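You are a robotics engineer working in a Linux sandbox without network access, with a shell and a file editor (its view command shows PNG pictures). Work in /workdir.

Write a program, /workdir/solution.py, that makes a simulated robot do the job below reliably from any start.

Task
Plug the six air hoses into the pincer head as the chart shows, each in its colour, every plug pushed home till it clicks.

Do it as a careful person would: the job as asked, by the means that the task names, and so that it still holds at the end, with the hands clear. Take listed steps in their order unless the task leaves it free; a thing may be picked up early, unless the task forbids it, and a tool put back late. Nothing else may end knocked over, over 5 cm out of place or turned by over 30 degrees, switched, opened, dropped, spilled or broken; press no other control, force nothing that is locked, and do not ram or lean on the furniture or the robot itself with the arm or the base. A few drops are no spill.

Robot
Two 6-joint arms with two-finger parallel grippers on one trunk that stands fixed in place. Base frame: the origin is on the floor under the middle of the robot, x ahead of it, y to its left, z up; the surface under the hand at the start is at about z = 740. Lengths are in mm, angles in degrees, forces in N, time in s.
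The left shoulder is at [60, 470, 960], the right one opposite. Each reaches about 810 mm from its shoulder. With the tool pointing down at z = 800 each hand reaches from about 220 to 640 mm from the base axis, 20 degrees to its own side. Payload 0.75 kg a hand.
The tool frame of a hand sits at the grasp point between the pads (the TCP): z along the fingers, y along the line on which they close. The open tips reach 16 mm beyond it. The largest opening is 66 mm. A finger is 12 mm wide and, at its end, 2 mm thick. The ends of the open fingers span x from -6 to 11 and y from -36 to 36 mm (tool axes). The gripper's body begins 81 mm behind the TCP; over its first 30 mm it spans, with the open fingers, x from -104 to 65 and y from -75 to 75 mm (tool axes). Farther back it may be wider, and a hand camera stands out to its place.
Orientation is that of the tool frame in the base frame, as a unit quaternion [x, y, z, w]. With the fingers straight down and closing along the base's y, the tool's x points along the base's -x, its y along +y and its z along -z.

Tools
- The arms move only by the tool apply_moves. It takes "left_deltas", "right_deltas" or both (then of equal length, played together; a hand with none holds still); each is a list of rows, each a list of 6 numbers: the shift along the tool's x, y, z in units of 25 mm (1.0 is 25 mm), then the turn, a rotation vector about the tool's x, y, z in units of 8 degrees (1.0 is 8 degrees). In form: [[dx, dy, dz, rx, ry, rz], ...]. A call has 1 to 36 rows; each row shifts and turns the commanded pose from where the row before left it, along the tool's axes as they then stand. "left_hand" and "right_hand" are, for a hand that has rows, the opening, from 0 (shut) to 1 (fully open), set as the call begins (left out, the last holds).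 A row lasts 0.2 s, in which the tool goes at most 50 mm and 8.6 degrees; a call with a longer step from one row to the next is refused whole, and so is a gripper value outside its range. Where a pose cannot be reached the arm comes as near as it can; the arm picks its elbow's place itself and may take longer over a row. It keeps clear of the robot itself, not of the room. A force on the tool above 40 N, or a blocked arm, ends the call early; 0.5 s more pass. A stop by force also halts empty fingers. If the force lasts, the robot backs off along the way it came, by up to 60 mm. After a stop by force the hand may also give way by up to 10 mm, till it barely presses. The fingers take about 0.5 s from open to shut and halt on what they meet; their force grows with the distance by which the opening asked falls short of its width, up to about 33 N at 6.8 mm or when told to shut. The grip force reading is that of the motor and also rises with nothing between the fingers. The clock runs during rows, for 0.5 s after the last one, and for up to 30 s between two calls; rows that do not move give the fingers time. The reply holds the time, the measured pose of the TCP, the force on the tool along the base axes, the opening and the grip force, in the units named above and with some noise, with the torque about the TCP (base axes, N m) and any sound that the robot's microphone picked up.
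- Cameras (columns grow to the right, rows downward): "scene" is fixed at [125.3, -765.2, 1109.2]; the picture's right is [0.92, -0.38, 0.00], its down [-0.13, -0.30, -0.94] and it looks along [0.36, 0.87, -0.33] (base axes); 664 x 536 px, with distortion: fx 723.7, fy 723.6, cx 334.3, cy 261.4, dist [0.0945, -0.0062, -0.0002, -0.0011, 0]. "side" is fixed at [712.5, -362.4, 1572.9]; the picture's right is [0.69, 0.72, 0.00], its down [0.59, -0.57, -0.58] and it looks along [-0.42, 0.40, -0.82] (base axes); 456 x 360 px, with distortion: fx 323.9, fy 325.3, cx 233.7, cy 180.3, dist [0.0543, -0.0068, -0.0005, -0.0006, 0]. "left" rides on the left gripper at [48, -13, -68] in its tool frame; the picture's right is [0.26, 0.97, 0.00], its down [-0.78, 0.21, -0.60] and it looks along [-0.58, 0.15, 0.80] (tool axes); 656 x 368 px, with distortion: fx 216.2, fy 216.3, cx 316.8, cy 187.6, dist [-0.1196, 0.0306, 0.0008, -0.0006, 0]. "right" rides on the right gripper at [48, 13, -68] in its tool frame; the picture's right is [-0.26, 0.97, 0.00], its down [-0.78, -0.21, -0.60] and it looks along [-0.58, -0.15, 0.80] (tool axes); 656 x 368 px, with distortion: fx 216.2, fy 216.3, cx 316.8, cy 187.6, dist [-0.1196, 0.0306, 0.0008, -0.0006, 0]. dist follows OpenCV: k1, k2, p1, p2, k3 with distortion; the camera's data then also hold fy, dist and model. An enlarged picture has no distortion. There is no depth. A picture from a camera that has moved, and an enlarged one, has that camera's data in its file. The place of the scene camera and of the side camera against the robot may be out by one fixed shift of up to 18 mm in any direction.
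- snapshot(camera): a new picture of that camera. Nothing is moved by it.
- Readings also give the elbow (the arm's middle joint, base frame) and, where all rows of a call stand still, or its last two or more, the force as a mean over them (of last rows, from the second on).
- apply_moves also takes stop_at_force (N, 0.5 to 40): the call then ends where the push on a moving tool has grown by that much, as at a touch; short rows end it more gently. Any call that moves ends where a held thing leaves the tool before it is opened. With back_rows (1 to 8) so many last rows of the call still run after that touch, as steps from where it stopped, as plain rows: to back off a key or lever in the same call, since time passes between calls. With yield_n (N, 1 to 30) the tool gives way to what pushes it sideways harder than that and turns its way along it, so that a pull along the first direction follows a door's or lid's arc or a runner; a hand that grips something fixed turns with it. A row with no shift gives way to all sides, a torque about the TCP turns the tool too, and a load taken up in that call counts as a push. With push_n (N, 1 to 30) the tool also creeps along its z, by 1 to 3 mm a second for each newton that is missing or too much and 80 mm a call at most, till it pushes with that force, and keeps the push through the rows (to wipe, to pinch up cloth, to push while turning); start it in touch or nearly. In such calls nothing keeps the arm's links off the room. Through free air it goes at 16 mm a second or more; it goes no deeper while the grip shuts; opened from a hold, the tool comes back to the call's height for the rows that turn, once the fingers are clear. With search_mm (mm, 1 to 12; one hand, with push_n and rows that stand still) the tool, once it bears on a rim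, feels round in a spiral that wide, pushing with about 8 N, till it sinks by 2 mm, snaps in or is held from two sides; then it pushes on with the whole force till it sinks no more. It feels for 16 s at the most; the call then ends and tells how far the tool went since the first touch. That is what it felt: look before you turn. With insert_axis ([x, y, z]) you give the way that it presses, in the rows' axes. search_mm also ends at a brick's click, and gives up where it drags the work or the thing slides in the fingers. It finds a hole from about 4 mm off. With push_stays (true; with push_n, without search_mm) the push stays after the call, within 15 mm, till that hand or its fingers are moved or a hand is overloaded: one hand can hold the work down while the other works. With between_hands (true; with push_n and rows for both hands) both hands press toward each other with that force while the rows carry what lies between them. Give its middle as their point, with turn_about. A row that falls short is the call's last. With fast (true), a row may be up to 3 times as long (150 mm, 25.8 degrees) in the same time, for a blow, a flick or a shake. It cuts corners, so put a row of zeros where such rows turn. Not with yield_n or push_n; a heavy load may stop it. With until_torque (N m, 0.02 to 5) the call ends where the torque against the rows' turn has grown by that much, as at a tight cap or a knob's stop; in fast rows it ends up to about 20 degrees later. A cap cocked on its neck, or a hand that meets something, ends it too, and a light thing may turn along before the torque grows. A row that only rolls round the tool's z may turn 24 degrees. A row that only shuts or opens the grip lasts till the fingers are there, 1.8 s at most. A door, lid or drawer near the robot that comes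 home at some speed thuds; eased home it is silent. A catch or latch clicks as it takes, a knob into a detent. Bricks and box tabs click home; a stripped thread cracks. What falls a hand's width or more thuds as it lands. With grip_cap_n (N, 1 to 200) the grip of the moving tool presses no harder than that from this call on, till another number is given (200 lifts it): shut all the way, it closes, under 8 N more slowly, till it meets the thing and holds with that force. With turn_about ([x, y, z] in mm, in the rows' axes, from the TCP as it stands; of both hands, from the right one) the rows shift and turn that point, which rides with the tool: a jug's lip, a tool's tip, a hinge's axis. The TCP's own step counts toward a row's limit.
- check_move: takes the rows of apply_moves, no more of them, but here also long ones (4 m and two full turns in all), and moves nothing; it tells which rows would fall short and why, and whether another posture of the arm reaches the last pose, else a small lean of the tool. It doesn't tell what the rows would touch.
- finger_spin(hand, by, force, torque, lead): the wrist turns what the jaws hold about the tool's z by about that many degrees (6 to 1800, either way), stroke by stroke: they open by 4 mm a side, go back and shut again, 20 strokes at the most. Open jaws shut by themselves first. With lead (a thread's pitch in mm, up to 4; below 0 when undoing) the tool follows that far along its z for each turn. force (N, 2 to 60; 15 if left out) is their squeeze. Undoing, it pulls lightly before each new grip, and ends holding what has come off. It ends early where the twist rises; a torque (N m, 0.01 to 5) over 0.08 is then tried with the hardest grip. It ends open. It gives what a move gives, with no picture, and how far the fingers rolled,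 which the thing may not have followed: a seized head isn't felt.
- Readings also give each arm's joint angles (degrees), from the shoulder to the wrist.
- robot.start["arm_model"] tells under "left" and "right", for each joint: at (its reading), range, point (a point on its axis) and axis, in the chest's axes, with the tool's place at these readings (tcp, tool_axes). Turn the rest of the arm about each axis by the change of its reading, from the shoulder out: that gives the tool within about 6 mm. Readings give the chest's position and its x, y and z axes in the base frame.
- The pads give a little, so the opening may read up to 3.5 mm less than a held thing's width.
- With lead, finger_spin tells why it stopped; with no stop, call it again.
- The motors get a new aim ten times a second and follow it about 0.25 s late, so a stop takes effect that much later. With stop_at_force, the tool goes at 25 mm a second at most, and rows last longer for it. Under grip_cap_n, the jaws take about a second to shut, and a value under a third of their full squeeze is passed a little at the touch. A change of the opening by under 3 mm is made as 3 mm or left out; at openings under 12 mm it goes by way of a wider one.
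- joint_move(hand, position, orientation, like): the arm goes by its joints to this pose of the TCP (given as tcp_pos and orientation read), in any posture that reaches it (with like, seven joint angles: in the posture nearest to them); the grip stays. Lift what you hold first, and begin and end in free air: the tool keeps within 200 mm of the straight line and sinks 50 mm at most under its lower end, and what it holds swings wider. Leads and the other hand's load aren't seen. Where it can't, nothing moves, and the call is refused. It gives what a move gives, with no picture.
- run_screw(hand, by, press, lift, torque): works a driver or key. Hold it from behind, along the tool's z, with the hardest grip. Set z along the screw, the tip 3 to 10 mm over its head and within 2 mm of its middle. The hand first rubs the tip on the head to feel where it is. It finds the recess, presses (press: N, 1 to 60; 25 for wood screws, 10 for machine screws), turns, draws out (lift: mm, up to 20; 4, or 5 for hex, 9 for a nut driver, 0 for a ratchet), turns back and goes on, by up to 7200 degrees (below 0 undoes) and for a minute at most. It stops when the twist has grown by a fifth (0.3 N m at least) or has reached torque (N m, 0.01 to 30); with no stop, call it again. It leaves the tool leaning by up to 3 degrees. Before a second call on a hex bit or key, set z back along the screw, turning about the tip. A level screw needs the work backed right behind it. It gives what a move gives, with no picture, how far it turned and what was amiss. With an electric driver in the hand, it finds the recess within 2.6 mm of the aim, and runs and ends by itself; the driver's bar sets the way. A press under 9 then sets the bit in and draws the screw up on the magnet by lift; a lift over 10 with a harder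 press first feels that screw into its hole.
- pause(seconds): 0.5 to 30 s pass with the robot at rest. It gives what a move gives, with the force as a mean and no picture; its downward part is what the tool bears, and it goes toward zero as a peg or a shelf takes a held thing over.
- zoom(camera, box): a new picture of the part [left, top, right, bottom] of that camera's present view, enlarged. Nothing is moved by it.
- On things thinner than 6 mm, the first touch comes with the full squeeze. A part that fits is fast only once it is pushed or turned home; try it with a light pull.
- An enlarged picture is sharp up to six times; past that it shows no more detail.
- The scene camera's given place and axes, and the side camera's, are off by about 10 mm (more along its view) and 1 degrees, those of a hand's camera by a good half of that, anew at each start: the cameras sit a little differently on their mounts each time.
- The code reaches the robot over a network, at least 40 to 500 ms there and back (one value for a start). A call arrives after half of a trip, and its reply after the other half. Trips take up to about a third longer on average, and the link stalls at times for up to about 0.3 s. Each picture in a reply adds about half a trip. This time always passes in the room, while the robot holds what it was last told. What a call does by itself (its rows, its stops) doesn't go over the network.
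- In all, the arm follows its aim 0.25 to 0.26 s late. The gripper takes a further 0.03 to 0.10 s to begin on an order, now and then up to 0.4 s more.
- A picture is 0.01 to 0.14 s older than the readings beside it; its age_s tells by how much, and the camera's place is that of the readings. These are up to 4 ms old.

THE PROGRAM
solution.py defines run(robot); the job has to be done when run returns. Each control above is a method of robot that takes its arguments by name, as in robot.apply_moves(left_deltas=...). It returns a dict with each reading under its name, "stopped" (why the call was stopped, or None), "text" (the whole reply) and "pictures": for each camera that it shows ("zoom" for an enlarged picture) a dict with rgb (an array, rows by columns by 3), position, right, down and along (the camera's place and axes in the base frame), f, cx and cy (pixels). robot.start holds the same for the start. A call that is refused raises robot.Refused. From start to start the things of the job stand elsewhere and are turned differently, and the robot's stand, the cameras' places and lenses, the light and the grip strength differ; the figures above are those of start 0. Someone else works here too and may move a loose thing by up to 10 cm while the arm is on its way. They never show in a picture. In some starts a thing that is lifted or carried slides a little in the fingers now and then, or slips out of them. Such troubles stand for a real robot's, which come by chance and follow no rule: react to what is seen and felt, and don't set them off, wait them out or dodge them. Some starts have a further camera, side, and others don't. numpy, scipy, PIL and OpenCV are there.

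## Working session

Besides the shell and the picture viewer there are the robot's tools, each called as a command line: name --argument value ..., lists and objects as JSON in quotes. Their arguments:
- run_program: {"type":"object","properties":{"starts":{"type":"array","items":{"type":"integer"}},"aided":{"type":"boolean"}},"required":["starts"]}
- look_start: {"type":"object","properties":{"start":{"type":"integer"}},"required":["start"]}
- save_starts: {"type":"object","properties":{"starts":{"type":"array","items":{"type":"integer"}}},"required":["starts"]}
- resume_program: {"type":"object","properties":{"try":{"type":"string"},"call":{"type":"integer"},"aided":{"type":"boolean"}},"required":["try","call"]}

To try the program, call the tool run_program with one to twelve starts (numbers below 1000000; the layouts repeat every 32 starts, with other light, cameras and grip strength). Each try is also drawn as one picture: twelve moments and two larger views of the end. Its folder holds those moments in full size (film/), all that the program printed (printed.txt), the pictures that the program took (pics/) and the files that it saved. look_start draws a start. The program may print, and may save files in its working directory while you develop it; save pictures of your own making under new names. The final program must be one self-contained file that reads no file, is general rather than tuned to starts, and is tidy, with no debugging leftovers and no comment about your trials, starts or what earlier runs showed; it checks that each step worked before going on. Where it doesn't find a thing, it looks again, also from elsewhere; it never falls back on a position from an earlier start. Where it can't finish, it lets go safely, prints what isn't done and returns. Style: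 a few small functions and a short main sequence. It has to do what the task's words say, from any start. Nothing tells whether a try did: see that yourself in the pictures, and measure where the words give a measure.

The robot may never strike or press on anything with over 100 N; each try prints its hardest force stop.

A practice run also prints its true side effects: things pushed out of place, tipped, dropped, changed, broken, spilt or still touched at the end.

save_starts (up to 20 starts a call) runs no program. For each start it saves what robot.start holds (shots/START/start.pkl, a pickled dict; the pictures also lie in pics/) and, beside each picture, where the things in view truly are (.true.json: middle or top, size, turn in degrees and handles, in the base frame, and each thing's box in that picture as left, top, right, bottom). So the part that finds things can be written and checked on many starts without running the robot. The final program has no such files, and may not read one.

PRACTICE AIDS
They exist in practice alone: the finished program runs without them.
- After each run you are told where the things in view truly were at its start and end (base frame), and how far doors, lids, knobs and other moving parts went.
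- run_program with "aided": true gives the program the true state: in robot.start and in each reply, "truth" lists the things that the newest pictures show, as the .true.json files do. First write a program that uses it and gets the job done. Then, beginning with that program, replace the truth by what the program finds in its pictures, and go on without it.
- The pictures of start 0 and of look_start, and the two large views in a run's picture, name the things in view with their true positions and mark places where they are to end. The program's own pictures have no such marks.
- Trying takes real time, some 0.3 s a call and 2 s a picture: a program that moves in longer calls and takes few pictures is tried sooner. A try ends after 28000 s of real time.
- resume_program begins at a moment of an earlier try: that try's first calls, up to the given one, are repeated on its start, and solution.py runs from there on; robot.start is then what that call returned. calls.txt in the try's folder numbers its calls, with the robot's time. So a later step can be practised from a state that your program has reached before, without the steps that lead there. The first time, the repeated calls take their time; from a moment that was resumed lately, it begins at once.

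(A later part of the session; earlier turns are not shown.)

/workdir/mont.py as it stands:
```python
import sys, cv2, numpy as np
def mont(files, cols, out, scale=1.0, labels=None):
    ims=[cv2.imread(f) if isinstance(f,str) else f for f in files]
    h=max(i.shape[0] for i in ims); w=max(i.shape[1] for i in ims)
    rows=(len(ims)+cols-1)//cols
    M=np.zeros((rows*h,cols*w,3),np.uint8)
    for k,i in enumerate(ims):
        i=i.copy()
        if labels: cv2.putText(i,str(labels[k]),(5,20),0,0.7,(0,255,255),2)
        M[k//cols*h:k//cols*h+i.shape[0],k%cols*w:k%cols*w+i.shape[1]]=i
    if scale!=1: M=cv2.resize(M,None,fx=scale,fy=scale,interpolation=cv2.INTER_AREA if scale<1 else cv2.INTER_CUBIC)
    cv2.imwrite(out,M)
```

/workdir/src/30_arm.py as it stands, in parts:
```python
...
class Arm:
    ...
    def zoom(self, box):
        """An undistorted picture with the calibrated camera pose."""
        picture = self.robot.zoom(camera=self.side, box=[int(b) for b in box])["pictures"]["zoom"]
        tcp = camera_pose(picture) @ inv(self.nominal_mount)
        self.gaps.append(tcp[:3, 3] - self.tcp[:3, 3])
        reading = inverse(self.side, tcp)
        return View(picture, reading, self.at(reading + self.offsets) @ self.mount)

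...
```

```bash
cd /workdir; cat solution.py | sed -n 620,1231p
```

```text
def hanging_plug(views, colour, near):
    """The best plug that hangs near this point, or None. The second view tells how far it is from the first."""
    first, second = views
    distance, plugs = norm(first.eye - near), []
    for ray in unit(first.rays(sleeve_spots(first, colour, distance))):
        axes = [rot(ray, angle) @ -Z for angle in (0, -35, 35)]
        guesses = [Plug(colour, first.eye + distance * ray + 13.5 * axis, axis) for axis in axes]
        seen = max((fit_plug([first], guess, (6, 0.1), rounds=14) for guess in guesses), key=lambda plug: plug.score)
        if seen.score > 0.25:
            centres = first.eye + np.outer(distance + np.arange(-70, 70), unit(seen.centre - first.eye))
            centre = centres[edge_strength(second, colour, centres, seen.axis + 0 * centres, 1.2).mean(1).argmax()]
            plugs.append(fit_plug(views, Plug(colour, centre, seen.axis), (1.5, 0.1)))
    return max((plug for plug in plugs if plug.score > 0.36), key=lambda plug: plug.score, default=None)


# ---------------------------------------------------------------- choosing how to hold things

FINGER_END, GRIP_AT, OPENING, HOVER, RELAY_COST = np.array([4.0, 0, 16.3]), -4.0, 24, 130, 50
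GOOD_GRIP = Plug(None, np.array([8.5, 0, 14]), unit(np.array([0.743, 0, 0.669])))


def grasp_pose(plug, lean, bank):
    """The tool leans by lean towards the lying plug's tip and is banked about the plug's axis."""
    pitch = np.degrees(np.arcsin(plug.axis[2]))
    R = rot(plug.axis, bank) @ leaning(heading(plug.axis), lean + pitch, 180)
    down = unit(R[:, 2] - (R[:, 2] @ plug.axis) * plug.axis)
    depth = RADIUS - 0.3 - 5 * abs(np.sin(np.radians(lean))) - (OPENING / 2 - 1) * abs(np.sin(np.radians(bank)))
    return frame(R, plug.at(GRIP_AT) + depth * down - R @ FINGER_END)


def best_grasp(arm, plug):
    """The cost and the style of the best way to take a lying plug. Only a lean of 42 will do for plugging in."""
    options = [(np.inf, None)]
    for lean, extra in ((42, 0), (20, 34), (0, 30), (-20, 40)):
        for bank in (0, -8, 8, -16, 16, -24, 24)[:7 if extra else 5]:
            M = grasp_pose(plug, lean, bank)
            if min(arm.room(M), arm.room(shifted(M, 30 * Z))) > 3 and clearance(M, OPENING, arm.plugged, 4) > -3:
                options.append((abs(bank) + extra, (lean, bank)))
    return min(options, key=lambda option: option[0])


def holding(held, yaw, tip, axis=-Z):
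    """The tool pose, leaning towards yaw, that gives the held plug this axis and puts its tip at this point."""
    R = leaning(yaw, 90 - heading(held.axis[[0, 2]]))
    R = rot(np.degrees(np.cross(R @ held.axis, axis))) @ R
    return frame(R, tip - R @ held.at(TIP))


def hovering(M):
    """From where to come down to M: above it and towards the arm, so as to stay beside the finished hoses."""
    return shifted(M, HOVER * Z - 45 * unit(M[:3, 2] * [1, 1, 0]))


def gap_towards(arm, port, direction):
    """How far from this port the next plug is in this direction."""
    others = (PORTS[name] - PORTS[port] for name in arm.plugged if name != port)
    in_line = (v @ direction for v in others if norm(np.cross(v, direction)) < 30)
    return min((distance for distance in in_line if distance > 0), default=np.inf)


def best_yaw(arm, port, neighbours=None, held=GOOD_GRIP, taking=False, upright=False):
    """The cost and the direction of the best way for this arm to lean over a port and push.
    In taking a plug out, the fingers must not pass over another plug: they would shut round its hose too.
    For a hose to stand upright, the hand has to come from behind the row, not from the side."""
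    neighbours = [PORTS[name] for name in neighbours or arm.plugged if name != port]
    options, outline = [(np.inf, None)], hand_outline(OPENING)
    for yaw in range(-10 * arm.sign, 121 * arm.sign, 10 * arm.sign):
        M = holding(held, yaw, PORTS[port] - 13 * Z)
        room = min(arm.room(M), arm.room(hovering(M)), arm.room(shifted(M, -30 * Z)) + 1)
        if room > 2:
            points = apply(M, outline[outline[:, 2] < -20])
            crowding = sum(np.exp(-(norm((points - p)[:, :2]) + 0.4 * (points[:, 2] - 30)).min() / 15)
                           for p in neighbours)
            trapping = taking and gap_towards(arm, port, rot(Z, yaw) @ -X) < 110
            dislike = abs(yaw * arm.sign - 20) / 2 if upright else abs(abs(yaw) - 70) / 15
            options.append((100 * crowding + 200 * trapping + 60 / room + dislike, yaw))
    return min(options, key=lambda option: option[0])


def efforts(arms, hoses):
    """What each end of each of these hoses, done in turn, costs in either hand. A row end can change hands."""
    cost, neighbours = {}, list(arms["left"].plugged)
    for number, ring in hoses:
        neighbours += [number, ring]
        cost.update({(arm, port): min(best_yaw(arm, port, neighbours)[0], 400)
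                     for arm in arms.values() for port in (number, ring)})
        if SPARE not in neighbours:
            cost.update({(arm, number): min(cost[arm, number], cost[arm.other, number] + RELAY_COST)
                         for arm in arms.values()})
    return cost


def pair_up(plugs):
    """Group the plugs by hose. Each comes with the side on which its partner lies: 1 left, -1 right, 0 unknown."""
    groups, rest = [], list(plugs)
    while rest:
        plug = rest.pop(0)
        groups.append([(plug, 0)])
        for other in rest:
            along, across = (other.centre - plug.centre) @ np.array([plug.axis, np.cross(Z, plug.axis)]).T
            if abs(along) < 20 and 30 < abs(across) < 62 and other.axis @ plug.axis > 0.8:
                groups[-1] = [(plug, np.sign(across)), (other, -np.sign(across))]
                rest.remove(other)
                break
    return groups


def misses(arm, plug):
    """How much has gone wrong for this arm at this lying plug."""
    return sum(norm(plug.centre - place) < 15 for place in arm.misses)


def ways_to_begin(arms, group, hoses, cost):
    """For each of these hoses, the best (cost, arm, plug, style, ports) to make it from this group of plugs."""
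    ways = {hose: [(1000, None)] for hose in hoses}
    for plug, side in group:
        doubt = 250 * max(0, 0.45 - plug.score)
        bad_place = 60 * (ground(plug.centre, (), 5) > TABLE) + max(0, plug.centre[0] - 220) / 2
        for arm in arms.values():
            grasp, style = best_grasp(arm, plug)
            for hose in hoses:
                for way, (own, other) in ((1, hose), (-1, hose[::-1])):
                    twisting = 100 if side == -way * arm.sign else 40 * (side == 0)
                    toppling = (way < 0) * (50 if "TOE" in own else 10)  # a middle hose would fall on other ports
                    picking = grasp + doubt + bad_place + 50 * misses(arm, plug)
                    plugging = twisting + toppling + cost[arm, own] + cost[arm.other, other]
                    ways[hose].append((picking + plugging, arm, plug, style, (own, other)))
    return [min(ways[hose], key=lambda way: way[0]) for hose in hoses]


def choose(arms, plugs, hoses):
    """How to begin the first hose so that suitable ones are left for the others of its colour, or None."""
    cost = efforts(arms, hoses)
    alike = [hose for hose in hoses if colour_of(hose) == colour_of(hoses[0])]
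    table = [ways_to_begin(arms, group, alike, cost) for group in pair_up(plugs)]
    totals = np.reshape([[way[0] for way in row] for row in table], (-1, len(alike)))
    rows, columns = linear_sum_assignment(totals - 1000 * (np.arange(len(alike)) == 0))
    ways = [table[row][0] for row in rows[columns == 0]]
    return next((way[1:] for way in ways if way[1]), None)


def colour_of(hose):
    return hose[1].split()[1]


# ---------------------------------------------------------------- picking a hose up

def shut_on(arm, plug):
    """Shut the fingers and make sure that the plug is between them."""
    arm.play([], opening=0, still=5)
    if not 10 < arm.width < 14.5:
        raise Trouble("the fingers missed the plug")
    held = plug.moved(inv(arm.pose))
    arm.held = Plug(plug.colour, held.centre * [1, 0, 1], unit(held.axis * [1, 0, 1]))


def draw_away(arm, M):
    """Rise to M by stages. If a hose holds the hand down, go most of the way back. Tells whether it got there."""
    origin, aim = arm.pose, arm.q
    for stage in np.array_split(arm.line(M), 3):
        arm.play(stage, start=aim)
        aim = stage[-1]
        if arm.force[2] < -8:
            arm.straight(shifted(origin, (M - origin)[:3, 3] * [0.55, 0.55, 0.25]), start=aim)
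            return False
    return True


def get_free(arm):
    """Slip a hose off the hand: slide sideways, away from the head's middle, and rise; or else another way."""
    M = shifted(arm.pose, max(0, 55 - arm.pose[2, 3]) * Z)
    ahead = unit(M[:3, 2] * [1, 1, 0])
    across = np.cross(ahead, Z)
    aside = across * np.sign(across @ (M[:3, 3] - 50 * X))
    for slide, further, tipping in ((50 * aside, -40, 0), (23 * ahead, 47, 20), (-50 * aside, -40, 0)):
        with contextlib.suppress(Trouble):
            arm.straight(shifted(M, slide))
            if draw_away(arm, frame(rot(across, tipping) @ M[:3, :3], M[:3, 3] + slide + further * ahead + 85 * Z)):
                return


def let_go(arm):
    """Open the fingers and draw them back."""
    arm.held = None
    arm.play([], opening=max(arm.width, 28), still=3)
    arm.pushing = None
    if not draw_away(arm, shifted(arm.pose, -60 * arm.pose[:3, 2] + 30 * Z)):
        get_free(arm)


def pick(arm, plug, style):
    """Check a lying plug from close by and take it. Tells whether it was fit to take."""
    first_time = not misses(arm, plug)
    arm.misses.append(plug.centre)
    travel({arm: shifted(grasp_pose(plug, *style), 30 * Z)}, gap=15, opening=OPENING, still=3)
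    view = arm.look(plug.centre, 50)
    plug = fit_plug([view], plug, (3, 0.1), resting)
    if plug.score < 0.4:
        return False
    if first_time and hose_beside(view, plug):
        arm.misses += 3 * [plug.centre]
        return False
    M = grasp_pose(plug, *style)
    arm.settle(shifted(M, 16 * Z), 1.5)
    arm.straight(M, step=5)
    shut_on(arm, plug)
    arm.misses.clear()
    arm.straight(shifted(arm.pose, 60 * Z), step=15)
    return True


def pick_hose(arms, hoses):
    """Take a loose hose for the first of these by one plug, looking in further places if need be."""
    for place in (None, None, (70, 30), (170, 340), (-60, 340)):
        park(*arms.values())
        choice = choose(arms, survey(arms, colour_of(hoses[0]), place), hoses)
        if choice:
            arm, plug, style, (arm.port, arm.other.port) = choice
            if pick(arm, plug, style):
                return
    raise Trouble(f"no loose {colour_of(hoses[0])} hose was found")


# ---------------------------------------------------------------- getting the other end

def meeting_place(arm):
    """Where the free end of a hose is to hang: between the arms, above the finished hoses."""
    return apply((arm.base + arm.other.base) / 2, (350, 0, 0)) * [1, 1, 0] + 215 * Z


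def curving(arm):
    """Which way along x the hose is to curve from this arm's plug."""
    return 1 if arm.port.isdigit() else -1


def hanging_pose(arm):
    """The tool pose from which the hose, curving its own way, hangs down to the meeting place."""
    R = leaning(80 * arm.sign, 85, 90 * arm.sign * curving(arm))
    return frame(R, meeting_place(arm) + 305 * Z + 55 * (R @ arm.held.axis) * [1, 1, 0] - R @ arm.held.centre)


def beside_head(arm):
    """A place on this arm's side of the head."""
    return np.array([meeting_place(arm)[0], -260 * arm.sign, 0])


def hang(arm):
    """Draw the hose up slowly beside the head, then carry it to the meeting place."""
    places = np.linspace(arm.pose[:3, 3], beside_head(arm), 8) * [1, 1, 0]
    stages = ([frame(leaning(50 * arm.sign, tilt, 90 * arm.sign * curving(arm)), place + z * Z)
               for tilt, z in ((10, 230), (50, 545))] for place in places)
    for M in max(stages, key=lambda poses: min(6, *map(arm.room, poses))):
        if M[2, 3] > arm.pose[2, 3] + 60:
            travel({arm: M}, gently=M[2, 3] > 300)
    travel({arm: hanging_pose(arm)}, gently=True)


def close_in(arm, M, *distances):
    """Come up to the pose M along the open fingers, halting at these distances from it."""
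    travel({arm: M @ frame(p=-55 * Z)}, gap=0, opening=32)
    for distance in distances:
        arm.straight(M @ frame(p=-distance * Z), step=6)


def catching_pose(arm, plug):
    """The hand is banked, so that its housing passes beside the hose; the pads set the plug straight."""
    poses = []
    for yaw in (75, 60, 45, 90):
        axis = unit(plug.axis - 0.3 * curving(arm) * arm.sign * rot(Z, yaw * arm.sign) @ Y)
        poses.append(holding(GOOD_GRIP, yaw * arm.sign, plug.at(-6) + (TIP + 6) * axis, axis))
    return max(poses, key=lambda M: min(arm.room(M), arm.room(M @ frame(p=-55 * Z)), 8))


def catch(arm):
    """Take the plug that hangs from the other hand, and bring that hand down beside this one."""
    for nearer, higher, swing_time in ((0, 0, 2), (0, 65, 2), (90, 30, 6), (0, 0, 20),
                                       (-70, 30, 2), (0, 120, 2), (0, -60, 2)):
        spot, views = meeting_place(arm) + [0, -nearer * arm.sign, higher], []
        for yaw, wait in ((45, swing_time), (85, 0.5)):
            travel({arm: facing(arm, leaning(yaw * arm.sign, 48), spot, 200)}, opening=66)
            arm.robot.pause(seconds=wait)
            views.append(arm.look(spot, 100))
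        plug = hanging_plug(views, arm.other.held.colour, spot)
        if plug:
            break
    else:
        raise Trouble("the hose's free end was not seen")
    close_in(arm, catching_pose(arm, plug), 32, 14, 0)
    shut_on(arm, plug)
    travel({arm.other: frame(leaning(-75 * arm.sign, 48), plug.centre + [70 * curving(arm), 110 * arm.sign, 20])})


def hand_over(arm):
    """Let the other hand lift the hose, and leave this hand's plug hanging under it."""
    R = leaning(75 * arm.sign, 60)
    travel({arm.other: hanging_pose(arm.other), arm: frame(R, meeting_place(arm) + 25 * Z - R @ arm.held.centre)})
    let_go(arm)


def twist(arm):
    """By how many degrees the held plug is turned from the grip for plugging in."""
    return abs(heading(arm.held.axis[[0, 2]]) - heading(GOOD_GRIP.axis[[0, 2]]))


def put_down(arm):
    """Lay the held plug down: beside the head, or straight below the hand if the hose's other end is not free."""
    tied = arm.other.held or arm.plugged.keys() & {arm.port, arm.other.port}
    M = arm.pose if tied else frame(leaning(70 * arm.sign, 48), beside_head(arm))
    travel({arm: shifted(M, (15 - clearance(M, OPENING, arm.plugged, 10)) * Z)}, gap=0, gently=True)
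    let_go(arm)


# ---------------------------------------------------------------- plugging in

FINGER_CORNER = np.array([9, 0, 16.3])
PUSHES = [(8, 0), (14, 0), (19, 0), (23, 0), (25, 2), (26, 4), (28, 2), (30, 0), (32, 0)]
PULLS = [(-6, 0), (-10, 2), (-14, 4), (-18, 4), (-22, 4), (-26, 4), (-30, 4)]


def watching(arm, point, yaw):
    """A pose from which this arm sees, past its own plug, a point that the other one leans over at this yaw."""
    R = leaning(arm.sign * max(65, 120 - abs(yaw)), 48)
    poses = (facing(arm, R, point, distance, -0.33 * arm.sign) for distance in (200, 230, 260))
    return max(poses, key=lambda M: min(arm.room(M), 3))


def measure(arm):
    """Find with both cameras how the plug sits in the fingers; put it down if that will not do."""
    plug, tool = arm.plug, arm.pose
    views = [eye.look(plug.centre, 46) for eye in (arm, arm.other)]
    between_pads = lambda centres, axes: (apply(inv(tool), centres)[:, 1] / 8) ** 2 + (axes @ tool[:3, 1] / 0.3) ** 2
    fits = [fit_plug(views, plug, spread, between_pads) for spread in ((1, 0.03), (2.5, 0.1), (4, 0.2))]
    arm.held = max(fits, key=lambda fit: fit.score).moved(inv(tool))
    if arm.held.score < 0.24 or twist(arm) > 24:
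        put_down(arm)
        raise Trouble("the plug did not sit properly in the fingers")


def press(arm, point, steps, limit):
    """Push a point of the tool straight down (or pull it up), step by step, till the TCP passes this height or the
    plug clicks; tells whether it came to that. A step is a force, and a side force that goes round to free a jam."""
    M, aim, side = arm.pose, arm.q, np.zeros(3)
    for force, wiggle in [*steps, (0, 0)]:
        off = arm.pose[:3, 3] - M[:3, 3]
        there = arm.pose[2, 3] > limit if steps[0][0] < 0 else arm.pose[2, 3] < limit or arm.plugged.get(arm.pushing)
        if there or abs(arm.force[2]) > 35:
            force = wiggle = 0
        if not wiggle:
            side = np.clip(side - 0.6 * off * [1, 1, 0], -5, 5) * (force != 0)
        q = arm.joints(shifted(M, (off[2] - np.sign(force)) * Z))
        sides = [side] + [side + wiggle * rot(Z, a) @ X for a in range(0, 361, 30) if wiggle] + [side]
        start, aims = aim, [q + lead_for(arm.side, q, point, each - force * Z) for each in sides]
        arm.play([*np.linspace(start, aims[0], 3)[1:], *aims[1:]], start=start)
        aim = aims[-1]
        if force == 0:
            return there


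def lean_over(arm, port, **options):
    """The direction in which this arm is to lean over a port."""
    yaw = best_yaw(arm, port, **options)[1]
    if yaw is None:
        raise Trouble(f"port {port} is out of reach")
    return yaw


def standing(arm, port, colour=None):
    """The plug that is in this port."""
    return Plug(colour, PORTS[port] + (TIP - (12 if arm.plugged.get(port) else 7.5)) * Z, -Z)


def feel_for_port(arm, M):
    """Set the plug's tip down at M, and else round about it, till it sinks in. Tells whether it did."""
    for radius, count in ((0, 1), (2.2, 6), (4.2, 10)):
        for angle in np.arange(count) * 360 / count:
            aim = shifted(M, radius * rot(Z, angle) @ X)
            arm.settle(shifted(aim, 3 * Z), 0.8)
            arm.straight(shifted(aim, -3 * Z), step=2)
            press(arm, arm.held.at(TIP), [(4, 0)], M[2, 3] - 6.5)
            if arm.plug.at(TIP)[2] < -2:
                press(arm, arm.held.at(TIP), [(8, 0), (12, 0), (12, 2)], M[2, 3] - 6.5)
                return arm.plug.at(TIP)[2] < -5
    return False


def start_plug(arm, port):
    """Bring the held plug over a port, push it in as far as it goes easily, let go, and see that it stays."""
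    yaw = lean_over(arm, port, held=arm.held, upright="TOE" in dict(CHART).get(port, ""))
    hole, arm.pushing = PORTS[port], port
    M, ahead = hovering(holding(arm.held, yaw, hole)), rot(Z, yaw) @ X
    if arm.other.pose[2, 3] < 130:  # rise above the hoses' arches before crossing them
        travel({arm.other: hovering(arm.other.pose)})
    travel({arm: M, arm.other: watching(arm.other, apply(M, arm.held.centre), yaw)}, still=3)
    measure(arm)
    if arm.other.held:  # draw the hose away from this hand's housing
        travel({arm.other: shifted(arm.other.pose, 100 * ahead - 25 * Z)})
    M = holding(arm.held, yaw, hole)
    # Come in low and go a little too far: that pushes aside a hose that leans over the port.
    arm.straight(shifted(M, (14 if gap_towards(arm, port, -ahead) > 150 else 40) * Z - 45 * ahead), step=15)
    arm.straight(shifted(M, 14 * Z + min(20, gap_towards(arm, port, ahead) - 30) * ahead), step=10)
    if not feel_for_port(arm, M):
        raise Trouble(f"the plug did not enter port {port}")
    arm.plugged.setdefault(port, False)
    let_go(arm)
    view = arm.look(hole + 12 * Z, 46)
    if hole_contrast(view, port) > 1.5:
        del arm.plugged[port]
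        raise Trouble(f"the plug did not stay in port {port}")


def take_out(arm, port, colour):
    """Take the plug that is in a port and pull it out."""
    plug = standing(arm, port, colour)
    M = holding(GOOD_GRIP, lean_over(arm, port, taking=True), plug.at(TIP))
    close_in(arm, M, 14)
    arm.settle(M, 1.2, 3)
    try:
        shut_on(arm, plug)
    finally:
        if arm.width < 10:
            del arm.plugged[port]
    arm.pushing = port
    if not press(arm, arm.held.at(TIP), PULLS, M[2, 3] + (16 if arm.plugged[port] else 7)):
        raise Trouble(f"the plug is stuck in port {port}")
    del arm.plugged[port]
    arm.pushing = None
    arm.straight(shifted(M, 50 * Z), step=8)


def sweep(arm, port):
    """Move the held plug's tip from a port to all four sides, to shove away a hose that lies there."""
    yaw = lean_over(arm, port)
    M = holding(arm.held, yaw, PORTS[port] + 3.5 * Z)
    for direction in (rot(Z, yaw + angle) @ X for angle in (180, 90, -90, 0)):
        arm.settle(M, 1.5, 3)
        arm.straight(shifted(M, min(22, gap_towards(arm, port, direction) - 26) * direction), step=6)
        arm.straight(shifted(arm.pose, 25 * Z), step=8)


def run_up(arm, port, M):
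    """From where to come in to M: level if there is room, so as to push a leaning hose up rather than down."""
    back = -unit(M[:3, 2] * [1, 1, 0])
    room = gap_towards(arm, port, back) - 120 if norm((M - arm.pose)[:3, 3]) > 100 else 0
    starts = (shifted(M, distance * back + 8 * Z) for distance in (120, 80) if distance < room)
    return next((start for start in starts if arm.room(start) > 2), M @ frame(p=-55 * Z))


def shut_behind(arm, port):
    """Shut the fingers round the hose just above a started plug; gives that pose, or None if the hose was missed.
    A second try comes in beside the plug itself and rises, to get under a hose that is bent over."""
    R = leaning(lean_over(arm, port), 48)
    M = frame(R, standing(arm, port).at(-TIP - 4) + unit(R[:, 2] * [1, 1, 0]) - R @ FINGER_CORNER)
    for entry, opening in ((M, 22), (shifted(M, -24 * Z), 30)):
        travel({arm: run_up(arm, port, entry)}, gap=0, opening=opening)
        arm.straight(shifted(entry, 8 * Z), step=12)
        arm.settle(M, 1.2, 3)
        arm.play([], opening=0, still=4)
        if arm.width > 0.8:
            return M
        let_go(arm)


def push_home(arm, port, colour):
    """Push on the back of a started plug till it clicks. If it doesn't, take it out and clear the port."""
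    M = shut_behind(arm, port)
    if M is not None:
        arm.straight(shifted(M, -7 * Z), step=2)
        arm.pushing = port
        press(arm, FINGER_CORNER, PUSHES, M[2, 3] - 13)
        let_go(arm)
    if not arm.plugged[port]:
        take_out(arm, port, colour)
        sweep(arm, port)
        raise Trouble(f"the plug in port {port} did not click")


# ---------------------------------------------------------------- the job

def must_change_hands(arm, port, neighbours=None):
    own = best_yaw(arm, port, neighbours, arm.held or GOOD_GRIP)[0]
    return own > best_yaw(arm.other, port, neighbours)[0] + RELAY_COST


def take_both_ends(arms, hoses):
    """One step towards having a plug of the hose well held in each hand. Tells whether that is so already."""
    holders = [arm for arm in arms.values() if arm.held]
    if not holders:
        pick_hose(arms, hoses)
    elif len(holders) == 1:
        if holders[0].pose[2, 3] < 150:
            park(holders[0].other)
        hang(holders[0])
        catch(holders[0].other)
    elif max(map(twist, holders)) > 12:
        arm = max(holders, key=twist)
        hand_over(arm)
        catch(arm)
    else:
        return True


def next_step(arms, hoses):
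    """Bring the first of these hoses one step on, from what the hands hold and what is in the ports."""
    (number, ring), colour, plugged = hoses[0], colour_of(hoses[0]), arms["left"].plugged
    holders = {arm.port: arm for arm in arms.values() if arm.held}
    filled = [port for port in (SPARE, number, ring)
              if port in plugged and (port in hoses[0] or dict(CHART)[SPARE] not in plugged)]
    if number in plugged and ring in plugged:
        port = ring if plugged[number] else number
        push_home(fetch(arms, port), port, colour)
    elif not filled:
        if take_both_ends(arms, hoses):
            start_plug(holders[ring], ring)
    elif holders:
        (arm,), port = holders.values(), number if ring in plugged else ring
        start_plug(arm, SPARE if port == number and SPARE not in plugged and must_change_hands(arm, port) else port)
    else:
        cost = efforts(arms, hoses[:1])
        arm = min(arms.values(), key=lambda arm: cost[arm, number] + cost[arm.other, ring])
        arm.port, arm.other.port = number, ring
        take_out(fetch(arms, number if ring in plugged and filled[0] == SPARE else filled[0]), filled[0], colour)


def fetch(arms, port):
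    """The arm that is handier at this port; the other one is taken out of its way."""
    arm = min(arms.values(), key=lambda arm: best_yaw(arm, port)[0])
    park(arm.other)
    return arm


def back_off(arms):
    """After trouble: raise the hands that are low, keeping the plugs that are not in a port."""
    stopped = arms["left"].reply["stopped"] or ""
    for arm in arms.values():
        x, y, z = arm.pose[:3, 3]
        with contextlib.suppress(Trouble):
            if z < 70 and arm.held and arm.pushing not in arm.plugged:
                arm.straight(shifted(arm.pose, 50 * Z), step=15)
            elif z < 70:
                let_go(arm)
            elif arm.side + " hand" in stopped and z < 190 and x < 170 and abs(y) < 200:
                get_free(arm)


def unfinished(arms, hoses):
    """Those of these hoses that have not clicked at both ends."""
    return [hose for hose in hoses if not all(map(arms["left"].plugged.get, hose))]


def connect(arms, hoses):
    """Plug the first of these hoses in."""
    for _ in range(25):
        if not unfinished(arms, hoses[:1]):
            return
        next_step(arms, hoses)
    raise Trouble(f"hose {hoses[0][0]} is getting nowhere")


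def inspect(arms):
    """Look down on the head from both sides, and strike out every plugged port that shows an open hole."""
    park(*arms.values())
    for arm in arms.values():
        travel({arm: shifted(overlook(arm, 60, 60), 90 * Z)}, still=3)
        view = arm.zoom([110, 0, 530, 236])
        for port in [port for port in arm.plugged if hole_contrast(view, port) > 1.9]:
            print(f"The plug has come out of port {port}.")
            del arm.plugged[port]
        park(arm)


def work_order(arms):
    """The chart's hoses; the spare port's own hose comes last if the one after it has to change hands."""
    return CHART[:4] + CHART[:3:-1] if must_change_hands(arms["left"], "6", PORTS.keys() - {"4"}) else CHART


def persist(arms, step, *arguments):
    """Do a step. After trouble, back off and take it up again from where things stand."""
    for _ in range(8):
        try:
            return step(arms, *arguments)
        except Trouble as trouble:
            print(f"Trouble: {str(trouble).split(';')[0]}.")
            back_off(arms)
    raise Trouble("there was too much trouble")


def clear_away(arms):
    """Put down what the hands hold and take them out of the way."""
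    if all(arm.held for arm in arms.values()):
        hand_over(min(arms.values(), key=lambda arm: arm.pose[2, 3]))
    for arm in arms.values():
        if arm.held:
            put_down(arm)
    park(*arms.values())


def run(robot):
    arms = both_arms(robot)
    with contextlib.suppress(Trouble):
        persist(arms, set_up)
        order = work_order(arms)
        for _ in range(len(order) + 2):
            if unfinished(arms, order):
                persist(arms, connect, unfinished(arms, order))
                persist(arms, inspect)
    with contextlib.suppress(Trouble):
        persist(arms, clear_away)
    for number, ring in unfinished(arms, CHART):
        print(f"Not done: the hose from port {number} to {ring}.")
    print(f"{len(CHART) - len(unfinished(arms, CHART))} of {len(CHART)} hoses have clicked home at both ends.")
```

```bash
cd /workdir; cat > ends.py <<'EOF'
import glob,cv2,sys
from mont import mont
runs=sorted(glob.glob('runs/'+sys.argv[1]+'_*'))[int(sys.argv[2]):int(sys.argv[3])]
ims=[];names=[]
for r in runs:
    f=sorted(glob.glob(r+'/pics/*zoom.png'),key=lambda x:int(x.split('/')[-1].split('_')[0]))[-2:]
    for x in f:
        i=cv2.imread(x); W=800
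        ims.append(cv2.resize(i,(W,int(W*i.shape[0]/i.shape[1])),interpolation=cv2.INTER_AREA)); names.append(r.split('start')[1])
mont(ims,2,sys.argv[4],1,names)
EOF
python3 ends.py 065 0 4 v/e1.png; python3 ends.py 065 4 8 v/e2.png; python3 ends.py 065 8 12 v/e3.png; head -c 1500 runs/065_start1030/calls.txt
```

```text
1 6.5 s apply_moves
2 13.4 s apply_moves
3 13.5 s zoom
4 17.6 s apply_moves
5 17.7 s zoom
6 21.5 s apply_moves
7 21.6 s zoom
8 24.6 s apply_moves
9 24.8 s zoom
10 28.4 s apply_moves
11 28.6 s zoom
12 32.6 s apply_moves
13 32.8 s zoom
14 36.6 s apply_moves
15 36.7 s zoom
16 39.7 s apply_moves
17 39.9 s zoom
18 42.9 s apply_moves
19 43.1 s zoom
20 51.2 s apply_moves
21 52.8 s apply_moves
22 53.0 s zoom
23 56.0 s apply_moves
24 56.1 s zoom
25 59.6 s apply_moves
26 59.7 s zoom
27 63.1 s apply_moves
28 63.3 s zoom
29 66.7 s apply_moves
30 66.8 s zoom
31 74.9 s apply_moves
32 82.8 s apply_moves
33 85.2 s apply_moves
34 85.4 s zoom
35 88.2 s apply_moves
36 88.4 s zoom
37 97.1 s apply_moves
38 104.0 s apply_moves
39 109.3 s apply_moves
40 109.4 s zoom
41 112.6 s apply_moves
42 112.8 s zoom
43 116.0 s apply_moves
44 116.1 s zoom
45 119.2 s apply_moves
46 119.3 s zoom
47 122.7 s apply_moves
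48 122.9 s zoom
49 127.1 s apply_moves
50 127.3 s zoom
51 130.7 s apply_moves
52 130.8 s zoom
53 134.1 s apply_moves
54 134.2 s zoom
55 137.1 s apply_moves
56 137.2 s zoom
57 145.4 s apply_moves
58 147.1 s apply_moves
59 147.2 s zoom
60 150.2 s apply_moves
61 150.3 s zoom
62 153.8 s apply_moves
63 153.9 s zoom
64 157.3 s apply_moves
65 157.5 s zoom
66 160.3 s apply_moves
67 160.4 s zoom
68 168.6 s apply_moves
69 175.5 s apply_moves
70 175.6 s zoom
71 178.8 s apply_moves
72 178.9 s zoom
73 187.7 s apply_moves
74 193.8 s apply_moves
75 194.0 s zoom
76 195.3 s zoom
77 200.0 s apply_moves
78 200.2 s zoo
```

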